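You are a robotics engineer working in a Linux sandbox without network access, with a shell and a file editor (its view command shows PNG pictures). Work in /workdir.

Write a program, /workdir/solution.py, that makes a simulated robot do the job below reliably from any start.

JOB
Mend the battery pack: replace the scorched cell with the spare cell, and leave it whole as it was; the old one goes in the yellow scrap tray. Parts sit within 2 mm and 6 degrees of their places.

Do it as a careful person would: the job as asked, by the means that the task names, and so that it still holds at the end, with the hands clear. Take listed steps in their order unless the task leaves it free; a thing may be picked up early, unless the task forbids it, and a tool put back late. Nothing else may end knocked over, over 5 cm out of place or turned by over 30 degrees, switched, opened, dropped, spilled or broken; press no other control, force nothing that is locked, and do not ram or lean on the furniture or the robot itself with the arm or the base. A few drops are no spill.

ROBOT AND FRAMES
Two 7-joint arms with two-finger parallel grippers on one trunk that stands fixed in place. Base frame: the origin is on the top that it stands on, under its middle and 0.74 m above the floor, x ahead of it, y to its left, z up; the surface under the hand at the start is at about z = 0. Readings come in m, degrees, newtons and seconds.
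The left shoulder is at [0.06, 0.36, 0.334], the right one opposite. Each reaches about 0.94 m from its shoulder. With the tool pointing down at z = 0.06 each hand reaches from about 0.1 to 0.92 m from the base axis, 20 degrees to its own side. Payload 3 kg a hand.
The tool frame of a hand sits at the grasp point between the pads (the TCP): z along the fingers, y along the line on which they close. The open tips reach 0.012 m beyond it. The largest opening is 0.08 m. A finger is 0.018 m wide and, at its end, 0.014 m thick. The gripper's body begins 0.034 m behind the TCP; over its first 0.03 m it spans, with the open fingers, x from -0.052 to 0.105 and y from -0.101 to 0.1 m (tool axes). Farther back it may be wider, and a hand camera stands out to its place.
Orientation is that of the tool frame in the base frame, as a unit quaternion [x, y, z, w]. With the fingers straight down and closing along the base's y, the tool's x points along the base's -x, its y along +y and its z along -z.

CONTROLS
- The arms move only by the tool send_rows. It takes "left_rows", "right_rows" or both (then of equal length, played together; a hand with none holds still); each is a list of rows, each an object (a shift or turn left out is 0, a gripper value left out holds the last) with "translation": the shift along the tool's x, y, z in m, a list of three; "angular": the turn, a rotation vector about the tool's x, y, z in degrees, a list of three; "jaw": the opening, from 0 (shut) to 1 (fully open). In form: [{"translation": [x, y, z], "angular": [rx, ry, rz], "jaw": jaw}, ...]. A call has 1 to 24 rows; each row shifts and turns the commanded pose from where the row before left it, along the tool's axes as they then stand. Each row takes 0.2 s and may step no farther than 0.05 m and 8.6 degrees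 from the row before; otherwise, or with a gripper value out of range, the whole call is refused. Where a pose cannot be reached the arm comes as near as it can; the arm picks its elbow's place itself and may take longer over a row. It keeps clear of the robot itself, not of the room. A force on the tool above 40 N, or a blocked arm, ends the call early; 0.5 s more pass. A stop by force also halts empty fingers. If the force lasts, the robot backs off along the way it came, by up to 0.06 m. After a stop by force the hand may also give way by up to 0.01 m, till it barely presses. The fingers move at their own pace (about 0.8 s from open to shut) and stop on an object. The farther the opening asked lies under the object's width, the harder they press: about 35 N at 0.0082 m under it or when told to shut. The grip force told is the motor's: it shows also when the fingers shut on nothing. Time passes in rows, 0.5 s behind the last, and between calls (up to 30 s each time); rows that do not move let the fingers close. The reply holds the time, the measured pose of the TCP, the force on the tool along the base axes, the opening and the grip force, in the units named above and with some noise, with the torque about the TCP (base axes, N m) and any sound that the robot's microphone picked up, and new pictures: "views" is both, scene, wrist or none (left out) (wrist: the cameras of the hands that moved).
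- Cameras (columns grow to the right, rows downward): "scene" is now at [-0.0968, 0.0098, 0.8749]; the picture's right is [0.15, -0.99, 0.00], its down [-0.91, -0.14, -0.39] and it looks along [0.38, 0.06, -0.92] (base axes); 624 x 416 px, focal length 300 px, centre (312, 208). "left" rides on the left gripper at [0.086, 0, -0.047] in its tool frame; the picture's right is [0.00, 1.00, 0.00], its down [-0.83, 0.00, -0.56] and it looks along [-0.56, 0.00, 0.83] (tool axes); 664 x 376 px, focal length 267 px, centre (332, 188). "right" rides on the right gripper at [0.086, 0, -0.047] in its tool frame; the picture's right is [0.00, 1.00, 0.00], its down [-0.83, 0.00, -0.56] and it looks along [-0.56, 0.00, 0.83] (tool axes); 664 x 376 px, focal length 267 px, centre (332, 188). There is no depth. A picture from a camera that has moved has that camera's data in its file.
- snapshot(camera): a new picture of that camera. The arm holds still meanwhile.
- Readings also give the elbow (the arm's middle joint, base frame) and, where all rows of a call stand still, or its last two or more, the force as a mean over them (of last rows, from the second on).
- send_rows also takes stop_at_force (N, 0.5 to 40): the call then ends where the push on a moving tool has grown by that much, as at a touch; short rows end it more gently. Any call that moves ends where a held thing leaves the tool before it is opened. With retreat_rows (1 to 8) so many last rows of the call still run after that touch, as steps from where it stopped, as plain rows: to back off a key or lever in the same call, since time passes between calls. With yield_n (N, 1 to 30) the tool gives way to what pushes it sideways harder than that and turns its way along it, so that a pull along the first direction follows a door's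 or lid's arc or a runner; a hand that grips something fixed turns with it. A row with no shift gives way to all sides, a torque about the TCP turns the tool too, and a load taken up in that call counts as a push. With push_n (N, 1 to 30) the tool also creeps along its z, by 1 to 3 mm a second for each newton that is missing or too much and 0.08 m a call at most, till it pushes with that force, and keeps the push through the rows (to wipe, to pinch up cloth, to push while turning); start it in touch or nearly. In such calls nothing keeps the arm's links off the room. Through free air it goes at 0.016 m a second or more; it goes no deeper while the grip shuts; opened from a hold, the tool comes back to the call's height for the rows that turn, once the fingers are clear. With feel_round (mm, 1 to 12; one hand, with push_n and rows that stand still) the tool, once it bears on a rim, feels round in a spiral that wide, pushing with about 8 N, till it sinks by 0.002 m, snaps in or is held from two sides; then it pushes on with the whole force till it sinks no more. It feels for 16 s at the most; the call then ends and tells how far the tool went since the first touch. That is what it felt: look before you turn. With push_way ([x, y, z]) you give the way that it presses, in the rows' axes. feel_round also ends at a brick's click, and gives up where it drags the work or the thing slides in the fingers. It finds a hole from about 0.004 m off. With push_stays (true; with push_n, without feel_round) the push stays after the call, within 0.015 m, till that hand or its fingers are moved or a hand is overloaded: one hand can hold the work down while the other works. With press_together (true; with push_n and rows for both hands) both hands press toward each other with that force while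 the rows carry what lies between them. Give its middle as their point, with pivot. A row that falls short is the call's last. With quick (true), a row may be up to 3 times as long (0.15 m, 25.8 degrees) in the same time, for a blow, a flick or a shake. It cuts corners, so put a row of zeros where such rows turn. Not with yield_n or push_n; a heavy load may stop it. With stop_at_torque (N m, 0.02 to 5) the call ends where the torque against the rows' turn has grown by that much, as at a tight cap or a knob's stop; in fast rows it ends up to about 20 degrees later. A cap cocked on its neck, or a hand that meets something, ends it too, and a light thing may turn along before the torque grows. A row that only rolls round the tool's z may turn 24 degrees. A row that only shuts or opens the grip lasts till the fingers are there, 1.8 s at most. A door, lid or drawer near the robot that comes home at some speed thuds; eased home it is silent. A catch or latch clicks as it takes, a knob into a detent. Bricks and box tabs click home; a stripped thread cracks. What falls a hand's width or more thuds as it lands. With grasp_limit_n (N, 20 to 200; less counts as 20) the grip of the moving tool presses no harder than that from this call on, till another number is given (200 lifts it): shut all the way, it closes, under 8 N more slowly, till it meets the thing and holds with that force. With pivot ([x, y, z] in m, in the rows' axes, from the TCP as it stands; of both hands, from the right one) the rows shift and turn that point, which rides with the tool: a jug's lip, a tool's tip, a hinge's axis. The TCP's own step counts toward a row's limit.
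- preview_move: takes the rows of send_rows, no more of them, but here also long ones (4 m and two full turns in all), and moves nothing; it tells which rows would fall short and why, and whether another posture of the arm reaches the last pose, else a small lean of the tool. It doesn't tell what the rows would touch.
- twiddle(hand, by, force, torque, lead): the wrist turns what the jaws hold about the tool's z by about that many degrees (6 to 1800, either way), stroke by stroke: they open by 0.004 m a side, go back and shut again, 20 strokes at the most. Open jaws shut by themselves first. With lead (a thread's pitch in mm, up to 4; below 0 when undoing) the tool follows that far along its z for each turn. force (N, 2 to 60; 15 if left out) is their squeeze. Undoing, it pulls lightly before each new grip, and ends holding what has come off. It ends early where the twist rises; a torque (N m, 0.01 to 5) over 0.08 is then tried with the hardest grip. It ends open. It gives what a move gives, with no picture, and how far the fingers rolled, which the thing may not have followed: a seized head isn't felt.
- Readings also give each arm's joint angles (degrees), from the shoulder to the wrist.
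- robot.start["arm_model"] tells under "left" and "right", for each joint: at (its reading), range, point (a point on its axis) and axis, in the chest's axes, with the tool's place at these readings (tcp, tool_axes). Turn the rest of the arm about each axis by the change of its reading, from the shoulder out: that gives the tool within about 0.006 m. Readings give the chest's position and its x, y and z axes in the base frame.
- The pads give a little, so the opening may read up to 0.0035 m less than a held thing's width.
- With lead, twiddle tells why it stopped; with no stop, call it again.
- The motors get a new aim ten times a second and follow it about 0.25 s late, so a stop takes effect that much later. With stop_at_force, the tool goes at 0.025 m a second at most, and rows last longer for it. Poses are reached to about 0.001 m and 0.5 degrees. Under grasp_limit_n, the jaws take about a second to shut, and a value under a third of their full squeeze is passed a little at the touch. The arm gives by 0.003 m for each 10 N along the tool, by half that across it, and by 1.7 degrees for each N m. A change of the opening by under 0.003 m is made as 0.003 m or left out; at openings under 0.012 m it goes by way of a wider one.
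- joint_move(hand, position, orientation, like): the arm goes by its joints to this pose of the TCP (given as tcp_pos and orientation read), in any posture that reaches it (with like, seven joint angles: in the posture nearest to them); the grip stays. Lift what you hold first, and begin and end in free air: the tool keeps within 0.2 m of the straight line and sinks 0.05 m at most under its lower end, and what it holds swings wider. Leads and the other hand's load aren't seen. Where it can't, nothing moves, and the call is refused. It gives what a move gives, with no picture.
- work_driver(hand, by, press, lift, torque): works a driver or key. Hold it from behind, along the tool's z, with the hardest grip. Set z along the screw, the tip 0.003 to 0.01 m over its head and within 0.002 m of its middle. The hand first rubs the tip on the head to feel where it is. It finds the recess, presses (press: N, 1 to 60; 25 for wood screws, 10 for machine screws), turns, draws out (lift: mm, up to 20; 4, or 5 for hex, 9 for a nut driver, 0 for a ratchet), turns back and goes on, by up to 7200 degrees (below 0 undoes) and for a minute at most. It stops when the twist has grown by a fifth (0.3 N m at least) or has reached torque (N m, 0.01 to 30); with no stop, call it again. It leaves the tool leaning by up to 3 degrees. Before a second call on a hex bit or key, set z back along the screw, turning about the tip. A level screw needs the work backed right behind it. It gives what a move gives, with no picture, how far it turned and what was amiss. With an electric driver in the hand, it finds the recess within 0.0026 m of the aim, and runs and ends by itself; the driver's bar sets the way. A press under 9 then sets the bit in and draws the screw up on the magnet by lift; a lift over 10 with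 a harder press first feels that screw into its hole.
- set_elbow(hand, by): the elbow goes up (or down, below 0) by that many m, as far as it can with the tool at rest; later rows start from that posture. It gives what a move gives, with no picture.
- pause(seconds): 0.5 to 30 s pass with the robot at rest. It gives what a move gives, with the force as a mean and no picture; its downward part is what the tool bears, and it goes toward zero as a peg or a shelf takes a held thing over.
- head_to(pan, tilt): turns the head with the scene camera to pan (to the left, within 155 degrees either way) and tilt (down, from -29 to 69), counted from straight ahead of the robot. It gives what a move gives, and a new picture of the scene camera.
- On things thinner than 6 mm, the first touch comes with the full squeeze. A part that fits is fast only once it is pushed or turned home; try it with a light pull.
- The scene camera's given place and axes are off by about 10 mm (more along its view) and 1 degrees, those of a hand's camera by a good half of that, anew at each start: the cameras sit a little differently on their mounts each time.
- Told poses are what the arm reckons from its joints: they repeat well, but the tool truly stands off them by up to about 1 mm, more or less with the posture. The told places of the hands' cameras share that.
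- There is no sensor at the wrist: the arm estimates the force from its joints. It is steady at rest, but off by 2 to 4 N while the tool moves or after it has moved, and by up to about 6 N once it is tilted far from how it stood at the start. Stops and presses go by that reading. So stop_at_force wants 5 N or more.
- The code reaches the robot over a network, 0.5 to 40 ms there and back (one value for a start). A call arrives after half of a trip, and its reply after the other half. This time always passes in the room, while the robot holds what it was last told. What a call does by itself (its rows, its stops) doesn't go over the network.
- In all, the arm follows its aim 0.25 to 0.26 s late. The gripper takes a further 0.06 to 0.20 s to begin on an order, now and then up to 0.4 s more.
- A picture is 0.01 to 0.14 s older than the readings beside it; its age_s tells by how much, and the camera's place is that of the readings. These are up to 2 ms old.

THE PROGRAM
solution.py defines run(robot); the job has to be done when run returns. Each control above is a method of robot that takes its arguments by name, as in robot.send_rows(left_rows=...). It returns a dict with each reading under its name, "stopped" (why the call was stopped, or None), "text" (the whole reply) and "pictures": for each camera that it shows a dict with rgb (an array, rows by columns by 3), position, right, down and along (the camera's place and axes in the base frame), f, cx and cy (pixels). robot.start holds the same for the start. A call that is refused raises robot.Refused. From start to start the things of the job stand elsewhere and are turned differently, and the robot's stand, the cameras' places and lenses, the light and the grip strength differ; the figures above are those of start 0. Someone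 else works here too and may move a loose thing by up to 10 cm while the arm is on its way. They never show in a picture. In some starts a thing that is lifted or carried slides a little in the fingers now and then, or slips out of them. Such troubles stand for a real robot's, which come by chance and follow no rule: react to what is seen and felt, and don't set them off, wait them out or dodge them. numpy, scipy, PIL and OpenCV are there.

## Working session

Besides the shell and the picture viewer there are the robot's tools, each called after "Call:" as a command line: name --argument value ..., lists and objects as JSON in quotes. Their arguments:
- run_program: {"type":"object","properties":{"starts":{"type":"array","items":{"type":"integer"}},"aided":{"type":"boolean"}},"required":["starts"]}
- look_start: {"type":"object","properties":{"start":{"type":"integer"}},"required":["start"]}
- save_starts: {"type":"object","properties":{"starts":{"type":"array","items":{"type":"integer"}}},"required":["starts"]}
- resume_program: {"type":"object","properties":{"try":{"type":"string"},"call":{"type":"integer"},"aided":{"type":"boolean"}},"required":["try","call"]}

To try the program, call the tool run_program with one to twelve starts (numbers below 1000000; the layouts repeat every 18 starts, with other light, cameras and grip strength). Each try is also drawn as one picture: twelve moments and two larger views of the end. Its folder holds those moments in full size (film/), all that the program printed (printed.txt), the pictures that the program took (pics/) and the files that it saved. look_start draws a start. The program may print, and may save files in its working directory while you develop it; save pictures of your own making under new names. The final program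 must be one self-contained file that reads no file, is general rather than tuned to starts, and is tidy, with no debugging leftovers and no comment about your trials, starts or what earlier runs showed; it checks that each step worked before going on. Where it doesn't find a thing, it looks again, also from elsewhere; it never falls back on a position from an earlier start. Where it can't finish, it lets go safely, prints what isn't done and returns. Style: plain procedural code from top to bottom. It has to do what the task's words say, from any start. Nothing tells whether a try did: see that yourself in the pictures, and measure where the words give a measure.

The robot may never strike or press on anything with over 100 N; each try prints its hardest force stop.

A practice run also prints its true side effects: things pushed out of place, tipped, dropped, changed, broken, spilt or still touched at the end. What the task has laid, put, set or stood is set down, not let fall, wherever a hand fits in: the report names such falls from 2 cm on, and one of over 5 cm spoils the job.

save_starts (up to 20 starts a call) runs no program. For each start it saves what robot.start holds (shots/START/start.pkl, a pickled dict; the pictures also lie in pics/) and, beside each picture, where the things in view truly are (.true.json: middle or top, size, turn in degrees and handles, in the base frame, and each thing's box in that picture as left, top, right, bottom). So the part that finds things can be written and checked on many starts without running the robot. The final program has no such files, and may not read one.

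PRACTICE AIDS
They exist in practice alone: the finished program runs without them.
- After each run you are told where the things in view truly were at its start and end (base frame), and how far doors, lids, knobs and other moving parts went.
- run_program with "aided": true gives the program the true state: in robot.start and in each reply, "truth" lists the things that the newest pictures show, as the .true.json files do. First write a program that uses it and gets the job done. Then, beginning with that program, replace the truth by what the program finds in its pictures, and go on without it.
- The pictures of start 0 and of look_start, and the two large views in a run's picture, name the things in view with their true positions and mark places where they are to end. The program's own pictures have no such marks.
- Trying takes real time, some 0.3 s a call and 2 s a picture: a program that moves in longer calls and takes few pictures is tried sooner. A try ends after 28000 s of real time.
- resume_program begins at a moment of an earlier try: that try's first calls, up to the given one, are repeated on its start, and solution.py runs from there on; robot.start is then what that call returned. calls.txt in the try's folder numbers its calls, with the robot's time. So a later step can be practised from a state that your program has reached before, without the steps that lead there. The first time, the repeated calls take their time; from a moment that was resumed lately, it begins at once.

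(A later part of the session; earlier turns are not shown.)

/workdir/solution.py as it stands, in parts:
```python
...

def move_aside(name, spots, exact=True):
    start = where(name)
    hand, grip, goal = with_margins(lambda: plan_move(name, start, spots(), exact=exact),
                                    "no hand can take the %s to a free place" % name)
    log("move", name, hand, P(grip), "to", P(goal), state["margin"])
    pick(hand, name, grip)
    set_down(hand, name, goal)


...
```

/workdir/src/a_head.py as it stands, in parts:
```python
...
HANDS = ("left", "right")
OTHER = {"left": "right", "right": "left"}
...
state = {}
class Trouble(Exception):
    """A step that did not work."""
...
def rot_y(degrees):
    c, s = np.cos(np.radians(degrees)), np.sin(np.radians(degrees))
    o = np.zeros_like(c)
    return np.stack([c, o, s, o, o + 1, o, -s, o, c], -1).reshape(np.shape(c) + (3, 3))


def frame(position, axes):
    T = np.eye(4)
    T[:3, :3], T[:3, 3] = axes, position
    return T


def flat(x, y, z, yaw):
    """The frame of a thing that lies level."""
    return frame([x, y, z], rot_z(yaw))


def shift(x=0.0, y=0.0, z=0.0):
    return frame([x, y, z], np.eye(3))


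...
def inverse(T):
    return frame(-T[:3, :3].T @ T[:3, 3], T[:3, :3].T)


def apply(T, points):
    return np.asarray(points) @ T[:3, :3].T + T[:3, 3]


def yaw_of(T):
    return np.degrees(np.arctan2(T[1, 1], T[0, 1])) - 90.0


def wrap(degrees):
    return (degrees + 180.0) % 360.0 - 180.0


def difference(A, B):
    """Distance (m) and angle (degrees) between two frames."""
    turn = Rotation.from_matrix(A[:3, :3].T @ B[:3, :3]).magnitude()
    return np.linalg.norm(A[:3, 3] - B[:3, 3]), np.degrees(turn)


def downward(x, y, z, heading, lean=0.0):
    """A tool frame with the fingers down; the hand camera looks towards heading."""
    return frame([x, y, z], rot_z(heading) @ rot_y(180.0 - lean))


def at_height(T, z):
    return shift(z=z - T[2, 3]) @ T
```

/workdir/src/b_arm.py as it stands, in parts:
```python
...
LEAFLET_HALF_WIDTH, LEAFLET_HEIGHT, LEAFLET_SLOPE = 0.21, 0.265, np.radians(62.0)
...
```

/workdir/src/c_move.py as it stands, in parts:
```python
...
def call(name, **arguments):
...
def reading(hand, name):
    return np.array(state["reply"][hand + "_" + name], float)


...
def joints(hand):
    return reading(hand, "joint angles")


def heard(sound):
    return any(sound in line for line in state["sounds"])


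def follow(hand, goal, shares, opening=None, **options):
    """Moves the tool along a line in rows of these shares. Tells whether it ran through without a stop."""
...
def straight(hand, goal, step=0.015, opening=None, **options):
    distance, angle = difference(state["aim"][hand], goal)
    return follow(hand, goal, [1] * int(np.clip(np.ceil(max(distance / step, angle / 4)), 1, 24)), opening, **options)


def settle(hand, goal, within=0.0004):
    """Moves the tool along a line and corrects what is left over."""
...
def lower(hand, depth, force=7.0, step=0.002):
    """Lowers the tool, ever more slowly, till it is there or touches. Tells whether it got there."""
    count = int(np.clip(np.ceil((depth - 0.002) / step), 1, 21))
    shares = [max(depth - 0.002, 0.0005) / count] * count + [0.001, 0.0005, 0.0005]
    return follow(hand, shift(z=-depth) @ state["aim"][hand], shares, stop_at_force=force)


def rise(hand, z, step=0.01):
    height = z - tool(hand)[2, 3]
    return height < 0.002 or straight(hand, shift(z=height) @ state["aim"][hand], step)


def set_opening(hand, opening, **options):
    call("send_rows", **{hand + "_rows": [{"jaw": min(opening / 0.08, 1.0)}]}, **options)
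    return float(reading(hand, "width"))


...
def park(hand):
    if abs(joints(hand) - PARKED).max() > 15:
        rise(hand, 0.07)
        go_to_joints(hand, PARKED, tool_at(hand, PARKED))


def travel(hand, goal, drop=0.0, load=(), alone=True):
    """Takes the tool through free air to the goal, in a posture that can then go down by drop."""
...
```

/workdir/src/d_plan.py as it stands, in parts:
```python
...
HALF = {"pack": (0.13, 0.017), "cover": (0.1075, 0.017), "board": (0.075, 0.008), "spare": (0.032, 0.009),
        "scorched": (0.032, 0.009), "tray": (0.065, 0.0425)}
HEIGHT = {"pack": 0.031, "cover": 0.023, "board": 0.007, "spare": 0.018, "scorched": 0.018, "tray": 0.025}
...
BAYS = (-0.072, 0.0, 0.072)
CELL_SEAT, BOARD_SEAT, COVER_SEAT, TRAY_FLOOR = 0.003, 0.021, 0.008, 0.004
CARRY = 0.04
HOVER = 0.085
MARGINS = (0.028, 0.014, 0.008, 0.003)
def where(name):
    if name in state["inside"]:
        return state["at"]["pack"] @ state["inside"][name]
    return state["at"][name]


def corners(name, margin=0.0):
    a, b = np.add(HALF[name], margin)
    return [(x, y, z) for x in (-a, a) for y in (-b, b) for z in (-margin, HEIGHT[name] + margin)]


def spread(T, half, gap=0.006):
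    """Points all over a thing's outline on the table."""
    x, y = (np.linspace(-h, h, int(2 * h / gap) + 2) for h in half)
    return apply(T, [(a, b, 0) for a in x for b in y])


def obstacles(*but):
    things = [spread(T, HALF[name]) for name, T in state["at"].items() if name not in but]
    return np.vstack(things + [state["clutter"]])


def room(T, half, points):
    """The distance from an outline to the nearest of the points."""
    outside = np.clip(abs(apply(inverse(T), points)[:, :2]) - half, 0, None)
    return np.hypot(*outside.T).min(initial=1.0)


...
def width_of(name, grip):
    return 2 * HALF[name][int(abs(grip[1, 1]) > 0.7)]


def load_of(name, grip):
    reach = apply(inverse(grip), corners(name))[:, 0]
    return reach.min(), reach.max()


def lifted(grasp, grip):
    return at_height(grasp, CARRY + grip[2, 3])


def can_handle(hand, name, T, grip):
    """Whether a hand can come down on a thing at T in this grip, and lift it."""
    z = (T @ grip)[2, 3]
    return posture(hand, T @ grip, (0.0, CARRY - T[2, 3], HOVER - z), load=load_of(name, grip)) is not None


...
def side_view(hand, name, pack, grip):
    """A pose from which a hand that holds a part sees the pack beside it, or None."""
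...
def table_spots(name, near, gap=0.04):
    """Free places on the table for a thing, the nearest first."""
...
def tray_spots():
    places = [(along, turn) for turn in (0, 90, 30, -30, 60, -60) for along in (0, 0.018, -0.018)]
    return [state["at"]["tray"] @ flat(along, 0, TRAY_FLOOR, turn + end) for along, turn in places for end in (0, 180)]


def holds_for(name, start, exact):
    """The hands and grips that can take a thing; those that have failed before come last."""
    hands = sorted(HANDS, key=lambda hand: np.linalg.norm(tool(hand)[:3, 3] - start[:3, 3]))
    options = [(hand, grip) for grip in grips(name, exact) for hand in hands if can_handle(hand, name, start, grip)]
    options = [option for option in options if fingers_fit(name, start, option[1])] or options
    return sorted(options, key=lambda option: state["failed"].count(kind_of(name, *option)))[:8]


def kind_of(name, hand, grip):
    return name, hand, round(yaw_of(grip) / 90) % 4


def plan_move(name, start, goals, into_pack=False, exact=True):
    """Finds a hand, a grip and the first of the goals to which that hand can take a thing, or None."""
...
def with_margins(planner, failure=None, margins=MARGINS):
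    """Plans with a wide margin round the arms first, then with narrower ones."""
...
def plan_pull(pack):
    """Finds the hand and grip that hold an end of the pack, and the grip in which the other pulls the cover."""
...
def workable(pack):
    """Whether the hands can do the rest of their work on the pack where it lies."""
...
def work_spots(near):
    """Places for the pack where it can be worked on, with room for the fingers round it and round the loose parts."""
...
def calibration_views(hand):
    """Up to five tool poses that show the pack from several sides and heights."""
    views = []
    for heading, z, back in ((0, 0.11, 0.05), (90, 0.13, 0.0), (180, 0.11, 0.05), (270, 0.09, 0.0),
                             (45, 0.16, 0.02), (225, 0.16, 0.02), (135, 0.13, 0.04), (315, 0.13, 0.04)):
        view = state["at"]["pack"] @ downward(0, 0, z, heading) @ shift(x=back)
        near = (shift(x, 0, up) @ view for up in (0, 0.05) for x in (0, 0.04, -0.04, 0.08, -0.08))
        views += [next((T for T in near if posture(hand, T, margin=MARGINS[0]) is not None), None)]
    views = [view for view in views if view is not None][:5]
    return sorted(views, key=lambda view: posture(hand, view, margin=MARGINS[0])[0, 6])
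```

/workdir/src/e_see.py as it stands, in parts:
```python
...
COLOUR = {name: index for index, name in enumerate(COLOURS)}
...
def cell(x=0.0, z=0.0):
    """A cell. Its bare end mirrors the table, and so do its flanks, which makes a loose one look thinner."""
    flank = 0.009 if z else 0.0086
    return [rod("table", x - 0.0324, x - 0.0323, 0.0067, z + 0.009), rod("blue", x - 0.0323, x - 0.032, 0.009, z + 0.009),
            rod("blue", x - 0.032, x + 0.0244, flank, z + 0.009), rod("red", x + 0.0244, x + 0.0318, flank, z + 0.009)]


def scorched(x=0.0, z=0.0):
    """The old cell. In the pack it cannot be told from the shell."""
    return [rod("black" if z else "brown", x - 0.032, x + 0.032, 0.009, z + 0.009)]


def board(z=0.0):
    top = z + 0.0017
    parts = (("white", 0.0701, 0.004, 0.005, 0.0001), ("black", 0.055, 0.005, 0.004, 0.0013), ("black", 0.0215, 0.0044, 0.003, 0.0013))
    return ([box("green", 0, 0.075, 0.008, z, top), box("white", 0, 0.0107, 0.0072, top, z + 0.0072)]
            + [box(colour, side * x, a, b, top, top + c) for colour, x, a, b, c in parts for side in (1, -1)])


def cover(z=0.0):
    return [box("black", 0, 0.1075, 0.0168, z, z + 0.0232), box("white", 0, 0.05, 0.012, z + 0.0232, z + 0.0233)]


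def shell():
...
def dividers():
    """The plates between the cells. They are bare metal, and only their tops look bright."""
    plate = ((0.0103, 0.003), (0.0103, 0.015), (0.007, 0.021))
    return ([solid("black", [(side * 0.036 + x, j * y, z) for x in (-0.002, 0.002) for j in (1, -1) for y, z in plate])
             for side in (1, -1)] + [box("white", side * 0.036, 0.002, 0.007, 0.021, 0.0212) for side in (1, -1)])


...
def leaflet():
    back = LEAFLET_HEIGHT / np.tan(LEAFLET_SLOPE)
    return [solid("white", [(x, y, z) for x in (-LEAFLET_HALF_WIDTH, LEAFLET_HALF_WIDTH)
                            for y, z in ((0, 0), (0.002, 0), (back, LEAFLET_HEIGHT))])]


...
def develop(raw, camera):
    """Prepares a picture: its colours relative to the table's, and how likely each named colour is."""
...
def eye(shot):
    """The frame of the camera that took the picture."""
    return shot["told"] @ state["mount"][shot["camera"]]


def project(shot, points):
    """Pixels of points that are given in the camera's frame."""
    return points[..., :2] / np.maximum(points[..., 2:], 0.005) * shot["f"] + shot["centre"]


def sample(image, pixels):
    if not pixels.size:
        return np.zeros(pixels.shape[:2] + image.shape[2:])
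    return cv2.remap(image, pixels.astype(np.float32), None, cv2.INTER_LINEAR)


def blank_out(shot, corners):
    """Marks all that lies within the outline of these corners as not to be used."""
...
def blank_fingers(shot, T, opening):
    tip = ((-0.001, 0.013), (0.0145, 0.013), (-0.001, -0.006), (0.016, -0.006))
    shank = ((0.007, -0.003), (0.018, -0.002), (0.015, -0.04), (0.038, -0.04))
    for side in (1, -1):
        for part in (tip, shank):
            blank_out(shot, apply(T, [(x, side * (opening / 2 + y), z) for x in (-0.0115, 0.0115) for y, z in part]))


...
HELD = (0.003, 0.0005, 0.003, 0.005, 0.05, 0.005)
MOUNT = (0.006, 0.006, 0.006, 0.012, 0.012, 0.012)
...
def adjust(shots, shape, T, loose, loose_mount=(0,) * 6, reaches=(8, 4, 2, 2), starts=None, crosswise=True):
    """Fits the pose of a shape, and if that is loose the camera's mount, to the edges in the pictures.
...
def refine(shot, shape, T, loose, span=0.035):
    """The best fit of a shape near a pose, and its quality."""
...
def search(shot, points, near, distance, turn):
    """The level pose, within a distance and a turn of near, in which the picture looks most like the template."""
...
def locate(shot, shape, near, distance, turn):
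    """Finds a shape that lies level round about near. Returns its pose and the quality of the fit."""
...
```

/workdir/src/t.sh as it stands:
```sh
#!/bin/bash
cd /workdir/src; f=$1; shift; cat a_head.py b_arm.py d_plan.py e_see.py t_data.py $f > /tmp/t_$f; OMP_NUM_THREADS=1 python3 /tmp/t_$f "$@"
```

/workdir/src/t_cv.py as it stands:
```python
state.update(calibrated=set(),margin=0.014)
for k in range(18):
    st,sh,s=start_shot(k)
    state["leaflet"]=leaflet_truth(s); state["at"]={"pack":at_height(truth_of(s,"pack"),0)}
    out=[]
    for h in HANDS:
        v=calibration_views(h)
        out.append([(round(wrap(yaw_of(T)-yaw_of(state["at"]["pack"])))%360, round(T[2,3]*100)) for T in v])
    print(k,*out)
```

```bash
cd /workdir/src; python3 - <<'EOF'
s=open('d_plan.py').read()
s=s.replace('''    views = []
    for heading''','''    steps, views = (0, 0.04, -0.04, 0.08, -0.08), []
    offsets = sorted(((x, y, z) for x in steps for y in steps for z in (0, 0.05)), key=np.linalg.norm)
    for heading''')
s=s.replace("near = (shift(x, 0, up) @ view for up in (0, 0.05) for x in (0, 0.04, -0.04, 0.08, -0.08))","near = (shift(*offset) @ view for offset in offsets)")
open('d_plan.py','w').write(s)
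EOF
./t.sh t_cv.py | sed -n '4p;12p;14p'
cat > e_look.py <<'EOF'


# ---------------------------------------------------------------- looking

SHAPES = {"cover": cover, "board": board, "spare": cell, "scorched": scorched, "tray": tray}
LOOKOUTS = (("right", 0.2, 0.04, 0.4), ("left", 0.22, 0.0, 0.4), ("left", 0.24, 0.22, 0.36), ("right", 0.24, -0.2, 0.36))
TABLE_MIDDLE, TABLE_HALF = (0.33, 0.05), (0.28, 0.52)
GOOD_FIT = 0.45


def shape_of(name):
    if name != "pack":
        return SHAPES[name]()
    if "cover" in state["inside"]:
        return shell() + cover(COVER_SEAT)
    good = [part for bay in BAYS if bay != state["bay"] for part in cell(bay, CELL_SEAT)]
    cells = [SHAPES[name](state["bay"], CELL_SEAT) for name in ("spare", "scorched") if name in state["inside"]]
    return shell() + dividers() + sum(cells, good) + (board(BOARD_SEAT) if "board" in state["inside"] else [])


def picture(hand, tag=""):
    reply = call("snapshot", camera=hand)
    shot = develop(reply["pictures"][hand], hand)
    for each in HANDS:
        blank_fingers(shot, tool(each), float(reading(each, "width")))
    note(shot, reply, tag)  # DEBUG
    return shot


def without(shot, names, margin=0.003):
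    """The picture with the leaflet and these things blanked out."""
    view = dict(shot, free=shot["free"].copy())
    blank_out(view, apply(state["leaflet"], leaflet()[0]["points"]))
    for name in names:
        blank_out(view, apply(state["at"][name], corners(name, margin)))
    return view


def levelled(name, T, z):
    x, y, _ = apply(T, (0, 0, 0.7 * HEIGHT[name]))
    return flat(x, y, z, yaw_of(T))


def look_for(name, shot, near, distance=0.12):
    """Looks for a thing that lies round about near, and notes its place. Tells whether it was found."""
    pose, quality = locate(shot, shape_of(name), near, distance, 180 if name == "spare" else 90)
    if quality > GOOD_FIT:
        state["at"][name] = levelled(name, pose, near[2, 3])
    compare(name, shot, near, pose, quality)  # DEBUG
    return quality > GOOD_FIT


def look_again(name, shot):
    """Measures the place of a thing anew. Returns how far it lies from where it was expected, or None."""
    name = "pack" if name in state["inside"] else name
    expected = state["at"][name]
    if not look_for(name, without(shot, set(state["at"]) - {name}), expected):
        return None
    return np.linalg.norm(apply(expected, corners(name)) - apply(state["at"][name], corners(name)), axis=1).max()


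def measure(name, shot):
    moved = look_again(name, shot)
    if moved is None:
        raise Trouble("the %s is not where it was" % name)
    return moved


def measure_held(hand, name, shot):
    """Measures how the held thing sits in the fingers. Tells whether it was seen well."""
    expected, fits = tool(hand) @ state["in hand"], []
    for z, pitch in ((0, 0), (-0.003, 0), (0.003, 0), (-0.006, 0), (-0.002, 8), (-0.002, -8)):
        fits.append(refine(shot, shape_of(name), expected @ frame((0, 0, z), rot_y(pitch)), HELD))
        if fits[-1][1] > 0.7:
            break
    pose, quality = max(fits, key=lambda fit: fit[1])
    compare(name, shot, expected, pose, quality)  # DEBUG
    if quality > GOOD_FIT:
        state["in hand"] = inverse(tool(hand)) @ pose
    state["at"][name] = tool(hand) @ state["in hand"]
    return quality > GOOD_FIT


def find_leaflet(shot):
    """Finds the leaflet's stand by its front edge and the lower ends of its sides."""
    def on_face(x, z):
        return np.array([x, z / np.tan(LEAFLET_SLOPE), z])
    white, table = COLOUR["white"], COLOUR["table"]
    marks = [mark for x in np.linspace(-0.2, 0.2, 11) for mark in ((on_face(x, 0.006), white), ((x, -0.007, 0), table))]
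    marks += [(on_face(side * (LEAFLET_HALF_WIDTH + out), z), colour) for side in (1, -1) for z in (0.012, 0.03, 0.051)
              for out, colour in ((-0.007, white), (0.008, table))]
    pose, score = search(shot, marks, flat(0.47, 0.05, 0, -90), (0.17, 0.3), 40)
    log("leaflet", P(pose), "%.2f" % score, truth_leaflet(shot, pose))  # DEBUG
    if score > 0.3:
        state["leaflet"] = pose
    return score > 0.3


def clutter_in(shot, names):
    """The points of the table that are not seen to be bare, apart from those under these things."""
    grid = np.stack(np.meshgrid(np.arange(0.05, 0.7, 0.007), np.arange(-0.55, 0.63, 0.007), [0.0]), -1)[:, :, 0]
    pixels = project(shot, apply(inverse(eye(shot)), grid))
    bare = cv2.blur(shot["likely"][..., [COLOUR["table"], COLOUR["green"]]].sum(-1), (3, 3))
    unknown = without(shot, names, 0.008)["free"] + 1 - without(shot, ())["free"]
    return grid[sample(np.maximum(bare * shot["free"], 1 - unknown), pixels) < 0.5]


def survey():
    """Looks over the table from above, from elsewhere too if need be, till every loose thing is found."""
    wanted, found = [name for name in HALF if name not in state["inside"]], []
    wanted = [name for name in wanted if name != "scorched" or (state["bay"] is not None and not state["scrapped"])]
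    for number, (hand, *place) in enumerate(LOOKOUTS):
        set_opening(hand, 0.08)
        travel(hand, downward(*place, 0, -10))
        shot = picture(hand, "survey")
        if not find_leaflet(shot) and "leaflet" not in state:
            continue
        for name in [name for name in wanted if name not in found]:
            near = flat(*TABLE_MIDDLE, 0, yaw_of(state["at"][name]) if name in state["at"] else -90)
            if look_for(name, without(shot, found), near, TABLE_HALF):
                found.append(name)
        if number < 2:
            state["clutter"] = clutter_in(shot, found)
        if len(found) == len(wanted):
            return
    raise Trouble("not found: " + ", ".join(name for name in wanted if name not in found))


def brightness(shots, points):
    pixels = [project(shot, apply(inverse(eye(shot)), points))[None] for shot in shots]
    return np.concatenate([sample(shot["tint"], at).mean(-1)[sample(shot["free"], at) > 0.99]
                           for shot, at in zip(shots, pixels)])


def calibrate(hand):
    """Works out how a hand's camera sits on its mount from views of the pack, and which end of the pack is +."""
    if hand in state["calibrated"]:
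        return
    state["mount"][hand], shots, poses = np.eye(4), [], []
    set_opening(hand, 0.08)
    for view in calibration_views(hand):
        travel(hand, view)
        shot = without(picture(hand, "calibrate"), ())
        pose, quality = locate(shot, shape_of("pack"), state["at"]["pack"], 0.12, 90)
        log("view", hand, P(pose), "%.2f" % quality)  # DEBUG
        if quality > GOOD_FIT:
            shots.append(shot)
            poses.append(pose)
    if len(shots) < 3:
        raise Trouble("the %s hand has too few views of the pack" % hand)
    pack, quality = adjust(shots, shape_of("pack"), levelled("pack", poses[-1], 0), (0.02, 0.02, 0, 0, 0, 0.05), MOUNT,
                           (3, 3, 2), poses)
    ends = [brightness(shots, apply(pack, [(x, y, 0.0314) for y in (-0.0035, 0.0035)])) for x in (0.119, -0.119)]
    log("mount", hand, V(state["mount"][hand]), [(len(e), e.mean().round(2)) for e in ends if len(e)])  # DEBUG
    compare("pack", shots[-1], state["at"]["pack"], pack, quality)  # DEBUG
    if quality < 0.8 or not all(len(end) for end in ends):
        state["mount"][hand] = np.eye(4)
        raise Trouble("the %s camera's views of the pack do not agree" % hand)
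    state["at"]["pack"] = pack @ flat(0, 0, 0, 0 if ends[0].mean() > ends[1].mean() else 180)
    state["calibrated"].add(hand)


def scorched_bay(shot):
    """The bay of the one cell that is not blue."""
    shares = []
    for bay in BAYS:
        points = [(bay + x, y, CELL_SEAT + 0.017) for x in np.linspace(-0.022, 0.018, 9) for y in (-0.004, 0.004)]
        pixels = project(shot, apply(inverse(eye(shot)) @ state["at"]["pack"], points))[None]
        seen = sample(shot["free"], pixels) > 0.99
        shares.append(sample(shot["likely"][..., COLOUR["blue"]], pixels)[seen].mean() if seen.any() else 1.0)
    log("blue shares", np.round(shares, 2))  # DEBUG
    if sorted(shares)[0] > 0.2 or sorted(shares)[1] < 0.4:
        raise Trouble("the scorched cell cannot be told from the others")
    return BAYS[int(np.argmin(shares))]


def sits_right(name, shot):
    """Whether a part that has been let go is seen in its place in the pack."""
    if look_again("pack", shot) is None:
        return False
    view = dict(without(shot, ()), ground="table" if name == "cover" else "black")
    shape = cell(0, 1e-9) if name == "spare" else shape_of(name)
    pose, quality = refine(view, shape, where(name), HELD, 0.01)
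    off = apply(inverse(where(name)) @ pose, corners(name)) - corners(name)
    log("sits", name, "%.2f" % quality, V(inverse(where(name)) @ pose), abs(off).max(0).round(4))  # DEBUG
    compare(name, shot, where(name), pose, quality)  # DEBUG
    return quality > 0.3 and abs(off).max() < 0.004


def lies_in_tray(shot):
    """Whether the old cell is seen on the tray's floor."""
    view = dict(without(shot, ()), ground="yellow")
    pose, quality = locate(view, scorched(), at_height(state["at"]["tray"], TRAY_FLOOR), 0.05, 90)
    log("in tray", "%.2f %.2f" % (quality, state["score"]), P(inverse(state["at"]["tray"]) @ pose))  # DEBUG
    return quality > 0.3 and room(state["at"]["tray"], HALF["tray"], [pose[:3, 3]]) == 0
EOF
cat > e_debug.py <<'EOF'


# DEBUG-BEGIN
TRUE = {"pack": "battery pack shell", "cover": "pack cover", "board": "protection board", "spare": "spare cell",
        "scorched": "scorched cell", "tray": "yellow scrap tray"}


def log(*a):
    line = " ".join(map(str, ("[%6.1f]" % state["reply"]["time_s"],) + a))
    open("log.txt", "a").write(line + "\n")
    if any(w in line for w in ("TROUBLE", "CRASH", "DONE", "FAILED", "MOVED", "REFUSED")):
        state.setdefault("summary", []).append(line[:100] if "CRASH" not in line else line[-300:])


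def P(T):
    return "(%.4f %.4f %.4f %.1f)" % (*T[:3, 3], wrap(yaw_of(T)))


def V(T):
    return "[%.1f %.1f %.1f | %.1f %.1f %.1f]" % (*T[:3, 3] * 1000, *np.degrees(Rotation.from_matrix(T[:3, :3]).as_rotvec()))


def true_frame(t):
    return flat(t["centre"][0], t["centre"][1], t["centre"][2] - t["size"][2] / 2, t["yaw"])


def note(shot, reply, tag):
    import copy
    pic = reply["pictures"][shot["camera"]]
    shot["truth"], shot["tag"] = reply.get("truth", []), tag
    keep = {k: copy.deepcopy(state.get(k)) for k in ("at", "inside", "held", "in hand", "mount", "leaflet", "bay", "calibrated", "clutter")}
    state.setdefault("shots", []).append(dict(camera=shot["camera"], tag=tag, truth=shot["truth"], state=keep,
        cam={k: pic[k] for k in ("position", "right", "down", "along", "f", "cx", "cy")},
        tool={h: tool(h) for h in HANDS}, joints={h: joints(h) for h in HANDS},
        width={h: float(reading(h, "width")) for h in HANDS}, held=dict(state["held"]), inside=dict(state["inside"]),
        time=state["reply"]["time_s"]))
    shot["number"] = len(state["shots"]) - 1


def compare(name, shot, near, pose, quality):
    t = next((t for t in shot["truth"] if t["name"] == TRUE[name]), None)
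    err = "err " + V(inverse(true_frame(t)) @ pose) + " tilt %s" % t.get("tilt") if t else ""
    moved = quality > GOOD_FIT and shot["tag"] not in ("survey", "calibrate") and difference(near, pose)[0] > 0.012
    log("see #%d" % shot["number"], shot["camera"], shot["tag"], ":", name, "q %.2f" % quality, P(pose),
        "d " + V(inverse(near) @ pose) if shot["tag"] != "survey" else "", err, "MOVED" * bool(moved))


def truth_leaflet(shot, pose):
    for t in shot["truth"]:
        if t["name"] == "leaflet" and t["centre"][1] > -0.4:
            return V(inverse(at_height(true_frame(t), 0) @ shift(y=-0.0965)) @ pose)
# DEBUG-END
EOF
cat > f_job.py <<'EOF'


# ---------------------------------------------------------------- handling

NAMES = {"pack": "pack", "cover": "cover", "board": "board", "spare": "spare cell", "scorched": "scorched cell"}
OVER_THE_WALLS = 0.0208
OVER_THE_PACK = 0.048
PRESS_LIMIT = 34.0


def holds(hand):
    return -0.0035 < float(reading(hand, "width")) - state["width"] < 0.0015


def check_hold(hand, name):
    if not holds(hand):
        raise Trouble("the %s is not in the %s hand" % (name, hand))


def hover(hand, name, grip, z=HOVER, alone=True):
    """Hovers over a thing till the hand's camera finds it where it is expected. Returns the last picture."""
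    for _ in range(4):
        grasp = where(name) @ grip
        travel(hand, at_height(grasp, z), z - grasp[2, 3], alone=alone)
        shot = picture(hand, "above " + name)
        if measure(name, shot) < 0.015:
            return shot
    raise Trouble("the %s does not stay in one place" % name)


def take_hold(hand, name, grip, z=HOVER, alone=True):
    state["width"] = width_of(name, grip)
    set_opening(hand, state["width"] + 0.016)
    for _ in range(3):
        hover(hand, name, grip, z, alone)
        settle(hand, at_height(where(name) @ grip, OVER_THE_PACK), 0.0008)
        moved = look_again(name, picture(hand, "close " + name))
        if moved is None or moved < 0.006:
            break
        rise(hand, z)
    grasp = where(name) @ grip
    if where(name)[2, 3] > 0.002:
        grasp = at_height(grasp, max(grasp[2, 3], OVER_THE_WALLS))
    settle(hand, at_height(grasp, OVER_THE_PACK), 0.0008)
    if not lower(hand, OVER_THE_PACK - grasp[2, 3], 8.0, 0.003) and tool(hand)[2, 3] > grasp[2, 3] + 0.002:
        raise Trouble("the %s hand met something over the %s" % (hand, name))
    set_opening(hand, 0.0)
    log("grip", hand, name, reading(hand, "width"), reading(hand, "grasp_force"), reading(hand, "force"), P(tool(hand)))  # DEBUG
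    check_hold(hand, name)


def note_held(hand, name):
    state["in hand"] = inverse(tool(hand)) @ where(name)
    state["at"][name] = where(name)
    state["inside"].pop(name, None)
    state["held"][hand] = name


def lift(hand, name):
    if not rise(hand, CARRY + inverse(state["in hand"])[2, 3], 0.005):
        raise Trouble("the %s could not be lifted (%s)" % (name, state["reply"]["stopped"]))
    check_hold(hand, name)


def pick(hand, name, grip):
    state["trying"] = kind_of(name, hand, grip)
    take_hold(hand, name, grip)
    note_held(hand, name)
    lift(hand, name)


def carry(hand, name, goal, exact=False):
    """Carries the held thing to above the tool pose, and looks how it sits in the fingers there."""
    grip = inverse(state["in hand"])
    travel(hand, lifted(goal, grip), CARRY + grip[2, 3] - goal[2, 3], load_of(name, grip))
    check_hold(hand, name)
    shot = picture(hand, "carry " + name)
    if not measure_held(hand, name, without(shot, ())) and exact:
        raise Trouble("it cannot be seen how the %s sits in the fingers" % name)
    return shot


def let_go(hand, name):
    T = tool(hand) @ state["in hand"]
    del state["held"][hand]
    set_opening(hand, state["width"] + 0.014)
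    rise(hand, HOVER)
    return T


def set_down(hand, name, goal):
    carry(hand, name, goal @ inverse(state["in hand"]))
    grasp = goal @ inverse(state["in hand"])
    grasp = at_height(grasp, max(grasp[2, 3], goal[2, 3] + 0.013))
    settle(hand, shift(z=CARRY - goal[2, 3]) @ grasp, 0.002)
    lower(hand, CARRY - goal[2, 3], step=0.003)
    check_hold(hand, name)
    log("set down", name, P(tool(hand)), "goal", P(grasp), reading(hand, "force"), bool(state["reply"]["stopped"]))  # DEBUG
    if tool(hand)[2, 3] > grasp[2, 3] + 0.004:
        lift(hand, name)
        state["clutter"] = np.vstack([state["clutter"], spread(goal, HALF[name])])
        raise Trouble("the %s met something on the way down" % name)
    state["at"][name] = levelled(name, let_go(hand, name), goal[2, 3])


def put_aside(hand):
    name, grip = state["held"][hand], inverse(state["in hand"])
    near = tool(hand) @ state["in hand"]
    goal = with_margins(lambda: next((T for T in table_spots(name, near) if can_handle(hand, name, T, grip)), None),
                        "there is no free place for the %s" % name)
    set_down(hand, name, goal)


def put_in(hand, name, place):
    """Lowers the held part onto its place in the pack, and keeps hold of it."""
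    for _ in range(3):
        for _ in range(4):
            view = with_margins(lambda: side_view(hand, name, state["at"]["pack"], inverse(state["in hand"])),
                                "the %s hand has no view of the pack" % hand)
            if measure("pack", carry(hand, name, view, True)) < 0.005:
                break
        goal = state["at"]["pack"] @ place
        carry(hand, name, goal @ inverse(state["in hand"]))
        grasp = goal @ inverse(state["in hand"])
        grasp = at_height(grasp, max(grasp[2, 3], OVER_THE_WALLS))
        depth = HEIGHT["pack"] + 0.003 - place[2, 3] if name != "spare" else 0.026
        settle(hand, shift(z=depth) @ grasp)
        state["sounds"].clear()
        lower(hand, depth)
        left = tool(hand)[2, 3] - grasp[2, 3]
        log("put in", name, P(tool(hand)), "left %.4f" % left, reading(hand, "force"), bool(state["reply"]["stopped"]))  # DEBUG
        check_hold(hand, name)
        if press_home(hand) if name == "cover" and left < 0.004 else left < 0.0015:
            return
        lift(hand, name)
    raise Trouble("the %s does not go into its place" % name)


def press_home(hand):
    """Presses the cover down, a little harder each time. Tells whether it has snapped in."""
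    for _ in range(16):
        force = reading(hand, "force")[2]
        if heard("snap") or force > PRESS_LIMIT or not follow(hand, shift(z=-0.002 if force < 12 else -0.001) @ state["aim"][hand], [1, 1]):
            break
        log("press", P(tool(hand)), reading(hand, "force"))  # DEBUG
    follow(hand, tool(hand), [1, 1, 1])
    return heard("snap")


def move_to(name, goals, exact=False):
    """Takes a thing to the first of the goals that it can reach, by way of a place between if need be."""
    for _ in range(2):
        plan = with_margins(lambda: plan_move(name, where(name), goals(), exact=exact or name in state["inside"]))
        if plan is not None:
            return plan
        move_aside(name, lambda T: plan_move(name, T, goals(), exact=exact))
    raise Trouble("no hand can take the %s to its place" % name)


def move_aside(name, suits=lambda T: True):
    """Takes a thing to a free place on the table that suits."""
    start, exact = where(name), where(name)[2, 3] > 0.002
    hand, grip, goal = with_margins(lambda: plan_move(name, start, filter(suits, table_spots(name, start)), exact=exact),
                                    "no hand can take the %s to a free place" % name, MARGINS[1:])
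    log("move aside", name, hand, P(grip), "to", P(goal), state["margin"])  # DEBUG
    pick(hand, name, grip)
    set_down(hand, name, goal)


def plan_to(name, goals, into_pack=False):
    """Plans a thing's move to one of the goals; where no hand can do that at once, it is first laid elsewhere."""
    def plan(start):
        return plan_move(name, start, goals, into_pack, into_pack or start[2, 3] > 0.002)
    for _ in range(2):
        found = with_margins(lambda: plan(where(name)))
        if found is not None:
            log("plan", name, found[0], P(found[1]), P(found[2]), state["margin"])  # DEBUG
            return found
        move_aside(name, plan)
    raise Trouble("no hand can take the %s to its place" % name)


def fit(name, place):
    """Puts a loose part into its place in the pack."""
    make_room()
    hand, grip, _ = plan_to(name, [state["at"]["pack"] @ place], True)
    pick(hand, name, grip)
    put_in(hand, name, place)
    released = let_go(hand, name)
    del state["at"][name]
    state["inside"][name] = place
    if not sits_right(name, picture(hand, "check " + name)):
        del state["inside"][name]
        state["at"][name] = released
        raise Trouble("the %s does not sit right" % name)


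def make_room():
    """Carries the pack to where the hands can work on it, if they cannot where it lies."""
    state["margin"], start = MARGINS[2], state["at"]["pack"]
    if not workable(start):
        state.setdefault("home", start)
        hand, grip, goal = with_margins(lambda: plan_move("pack", start, work_spots(start)),
                                        "there is no place to work on the pack", MARGINS[1:])
        log("make room", hand, P(grip), P(goal), state["margin"])  # DEBUG
        pick(hand, "pack", grip)
        set_down(hand, "pack", goal)


# ---------------------------------------------------------------- the job

def look_round():
    for hand in HANDS:
        rise(hand, 0.34, 0.03)
    for hand in HANDS:
        park(hand)
    survey()
    for hand in HANDS[::-1]:
        calibrate(hand)
    survey()


def take_cover_off():
    if "cover" not in state["inside"]:
        return
    make_room()
    holder, hold, pull = with_margins(lambda: plan_pull(state["at"]["pack"]), "the hands cannot both reach the pack")
    puller = OTHER[holder]
    log("pull", holder, P(hold), P(pull), state["margin"])  # DEBUG
    take_hold(holder, "pack", hold)
    take_hold(puller, "pack", pull, 0.065, False)
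    if abs(apply(inverse(where("pack")), tool(holder)[:3, 3])[0]) < 0.1165:
        raise Trouble("the %s hand holds the cover too" % holder)
    state["sounds"].clear()
    on_the_pack = tool(puller)
    for _ in range(10):
        if heard("pop") or -reading(puller, "force")[2] > PRESS_LIMIT:
            break
        follow(puller, shift(z=0.002) @ state["aim"][puller], [1, 1])
        log("pulling", P(tool(puller)), reading(puller, "force"), reading(holder, "force"))  # DEBUG
    if not heard("pop"):
        straight(puller, on_the_pack, 0.003)
        raise Trouble("the cover does not come off")
    note_held(puller, "cover")
    state["in hand"] = inverse(on_the_pack) @ where("cover")
    set_opening(holder, state["width"] + 0.014)
    rise(holder, HOVER)
    park(holder)
    lift(puller, "cover")
    put_aside(puller)


def take_board_off():
    if "board" in state["inside"]:
        make_room()
        move_aside("board")


def scrap_old_cell():
    if state["scrapped"]:
        return
    make_room()
    if state["bay"] is None:
        hand, grip = with_margins(lambda: next(iter(holds_for("scorched", where("pack") @ shift(z=CELL_SEAT), True)), None),
                                  "no hand can look into the pack")
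        state["trying"] = kind_of("scorched", hand, grip)
        state["bay"] = scorched_bay(hover(hand, "pack", grip))
        state["inside"]["scorched"] = shift(state["bay"], 0, CELL_SEAT)
    hand, grip, goal = plan_to("scorched", tray_spots())
    pick(hand, "scorched", grip)
    for _ in range(4):
        moved = measure("tray", carry(hand, "scorched", goal @ grip))
        goal = with_margins(lambda: next((T for T in tray_spots() if can_handle(hand, "scorched", T, grip)), None),
                            "the %s hand does not reach the tray" % hand)
        if moved < 0.015:
            break
    set_down(hand, "scorched", goal)
    if not lies_in_tray(picture(hand, "in tray")):
        raise Trouble("the scorched cell is not seen in the tray")
    state["scrapped"] = True
    del state["at"]["scorched"]


def put_spare_in():
    fit("spare", shift(state["bay"], 0, CELL_SEAT))


def put_board_on():
    fit("board", shift(z=BOARD_SEAT))


def put_cover_on():
    fit("cover", shift(z=COVER_SEAT))


def put_pack_back():
    home = state.get("home", where("pack"))
    distance, angle = difference(home, where("pack"))
    if distance > 0.025 or angle > 12:
        near = [shift(x, y) @ home for x in (0, 0.012, -0.012, 0.025, -0.025) for y in (0, 0.012, -0.012, 0.025, -0.025)]
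        near.sort(key=lambda T: difference(T, home)[0])
        goals = [T for T in near if room(T, HALF["pack"], obstacles("pack")) > 0.006]
        if not goals:
            raise Trouble("the pack's old place is taken")
        hand, grip, goal = plan_to("pack", goals)
        pick(hand, "pack", grip)
        set_down(hand, "pack", goal)
        measure("pack", picture(hand, "back"))


def recover():
    """Empties the hands and looks where everything lies."""
    state["failed"].append(state.pop("trying", None))
    for hand in HANDS:
        if hand not in state["held"] or not holds(hand):
            state["held"].pop(hand, None)
            set_opening(hand, max(0.03, float(reading(hand, "width")) + 0.014))
            rise(hand, HOVER)
    for hand in list(state["held"]):
        lift(hand, state["held"][hand])
        put_aside(hand)
    survey()


STEPS = (look_round, take_cover_off, take_board_off, scrap_old_cell, put_spare_in, put_board_on, put_cover_on,
         put_pack_back)


def run(robot):
    state.clear()
    state.update(robot=robot, reply=robot.start, sounds=[], margin=MARGINS[0], chance=np.random.default_rng(0), at={},
                 inside={"cover": shift(z=COVER_SEAT), "board": shift(z=BOARD_SEAT)}, held={}, failed=[], bay=None,
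                 scrapped=False, mount={hand: np.eye(4) for hand in HANDS}, calibrated=set())
    state["aim"] = {hand: tool(hand) for hand in HANDS}
    try:
        for step in STEPS:
            for attempt in range(5):
                try:
                    log("STEP", step.__name__)
                    if attempt:
                        recover()
                    step()
                    break
                except Trouble as trouble:
                    log("TROUBLE", trouble)
            else:
                log("FAILED")
                return
        for hand in HANDS:
            park(hand)
        log("DONE")
    except Exception:
        import traceback
        log("CRASH", traceback.format_exc())
    finally:
        print(" | ".join(state.get("summary", []))[-700:])
        import pickle
        pickle.dump(state.get("shots"), open("shots.pkl", "wb"))
EOF
python3 - <<'EOF'
s=open('/workdir/src/f_job.py').read()
a=s.index("def move_to("); b=s.index("def move_aside(")
open('/workdir/src/f_job.py','w').write(s[:a]+s[b:])
EOF
cat > build.sh <<'EOF'
#!/bin/bash
cd /workdir/src; cat a_head.py b_arm.py c_move.py d_plan.py e_see.py e_look.py e_debug.py f_job.py > ../solution.py; python3 -m pyflakes ../solution.py 2>/dev/null || python3 -m py_compile ../solution.py
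EOF
chmod +x build.sh; ./build.sh; wc -l ../solution.py
```

```text
3 [(180, 11), (225, 21), (270, 9), (45, 21), (90, 13)] [(0, 11), (270, 9), (180, 11), (90, 13), (45, 16)]
11 [(225, 16), (270, 9), (0, 11), (45, 16), (90, 13)] [(45, 16), (0, 11), (270, 9), (180, 11), (90, 13)]
13 [(180, 16), (270, 9), (0, 11), (45, 16), (90, 13)] [(0, 11), (270, 9), (180, 11), (90, 13), (45, 16)]
1544 ../solution.py
```

Call:
run_program --starts '[0,10,11]' --aided true

```text
start 0: the program ran to its end; ended at 285 s after 205 calls; force stops 0; side effects: none; picture: runs/018_start0/film.png
truly, at the start (base frame, m): battery pack shell middle [0.283, 0.005, 0.016], turned -53.0 degrees; spare cell middle [0.214, -0.267, 0.009], turned 174.0 degrees; pack cover middle [0.283, 0.005, 0.02], turned -53.0 degrees; scrap top [0.285, 0.25, 0.004], turned -52.0 degrees; leaflet middle [0.532, 0.058, 0.133], turned -91.0 degrees; spare cell rest middle [0.278, -0.165, 0.003], turned -90.0 degrees; yellow scrap tray middle [0.285, 0.25, 0.013], turned -52.0 degrees
truly, at the end (base frame, m): battery pack shell middle [0.283, 0.005, 0.016], turned -53.0 degrees; pack cover middle [0.283, 0.005, 0.02], turned -53.0 degrees; scorched cell middle [0.283, 0.255, 0.013], turned -52.0 degrees; scrap top [0.285, 0.25, 0.004], turned -52.0 degrees
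[ 199.8] TROUBLE the pack is not where it was | [ 285.1] DONE

start 10: the program ran to its end; ended at 309 s after 201 calls; force stops 0; side effects: none; picture: runs/018_start10/film.png
truly, at the start (base frame, m): battery pack shell middle [0.144, 0.029, 0.016], turned -108.0 degrees; spare cell middle [0.301, 0.091, 0.009], turned -134.0 degrees; pack cover middle [0.144, 0.029, 0.02], turned -108.0 degrees; scrap top [0.311, -0.064, 0.004], turned -77.0 degrees; leaflet middle [0.518, 0.101, 0.133], turned -90.0 degrees; yellow scrap tray middle [0.311, -0.064, 0.013], turned -77.0 degrees; spare cell rest middle [0.278, -0.215, 0.003], turned -90.0 degrees
truly, at the end (base frame, m): battery pack shell middle [0.189, 0.061, 0.016], turned -88.0 degrees; lithium cell middle [0.186, 0.134, 0.012], turned -88.0 degrees; spare cell middle [0.188, 0.062, 0.012], turned -88.0 degrees; lithium cell middle [0.191, -0.01, 0.012], turned -88.0 degrees; protection board middle [0.271, 0.22, 0.004], turned -88.0 degrees; pack cover middle [0.15, -0.16, 0.012], turned -68.0 degrees; scorched cell middle [0.31, -0.075, 0.013], turned -76.0 degrees; scrap top [0.311, -0.064, 0.004], turned -77.0 degrees; spare cell rest middle [0.278, -0.215, 0.003], turned -90.0 degrees; yellow scrap tray middle [0.311, -0.064, 0.013], turned -77.0 degrees
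[ 186.9] see #26 right carry scorched : tray q 0.53 (0.3128 -0.0737 -0.0007 -76.1) d [13.7 2.3 -0.7  | [ 225.0] TROUBLE the spare does not sit right | [ 251.5] TROUBLE not found: spare | [ 270.9] TROUBLE not found: spare | [ 290.3] TROUBLE not found: spare | [ 309.4] TROUBLE not found: spare | [ 309.4] FAILED

start 11: the program ran to its end; ended at 321 s after 229 calls; force stops 0; side effects: pk shell is still touched; pk cover is still touched; picture: runs/018_start11/film.png
truly, at the start (base frame, m): battery pack shell middle [0.171, 0.087, 0.016], turned -115.0 degrees; spare cell middle [0.291, -0.034, 0.009], turned 119.0 degrees; pack cover middle [0.171, 0.087, 0.02], turned -115.0 degrees; scrap top [0.316, 0.196, 0.004], turned -95.0 degrees; leaflet middle [0.602, 0.145, 0.133], turned -85.0 degrees; spare cell rest middle [0.278, -0.115, 0.003], turned -90.0 degrees; yellow scrap tray middle [0.316, 0.196, 0.013], turned -95.0 degrees
truly, at the end (base frame, m): battery pack shell middle [0.216, -0.04, 0.017], turned -95.0 degrees; spare cell middle [0.291, -0.034, 0.009], turned 119.0 degrees; lithium cell middle [0.21, -0.111, 0.015], turned -95.0 degrees; pack cover middle [0.216, -0.04, 0.021], turned -95.0 degrees; spare cell rest middle [0.278, -0.115, 0.003], turned -90.0 degrees; yellow scrap tray middle [0.316, 0.196, 0.013], turned -95.0 degrees; leaflet middle [0.602, 0.145, 0.133], turned -85.0 degrees
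[ 126.5] TROUBLE the cover does not come off | [ 174.2] TROUBLE the cover does not come off | [ 223.1] TROUBLE the cover does not come off | [ 272.1] TROUBLE the cover does not come off | [ 321.0] TROUBLE the cover does not come off | [ 321.0] FAILED
```

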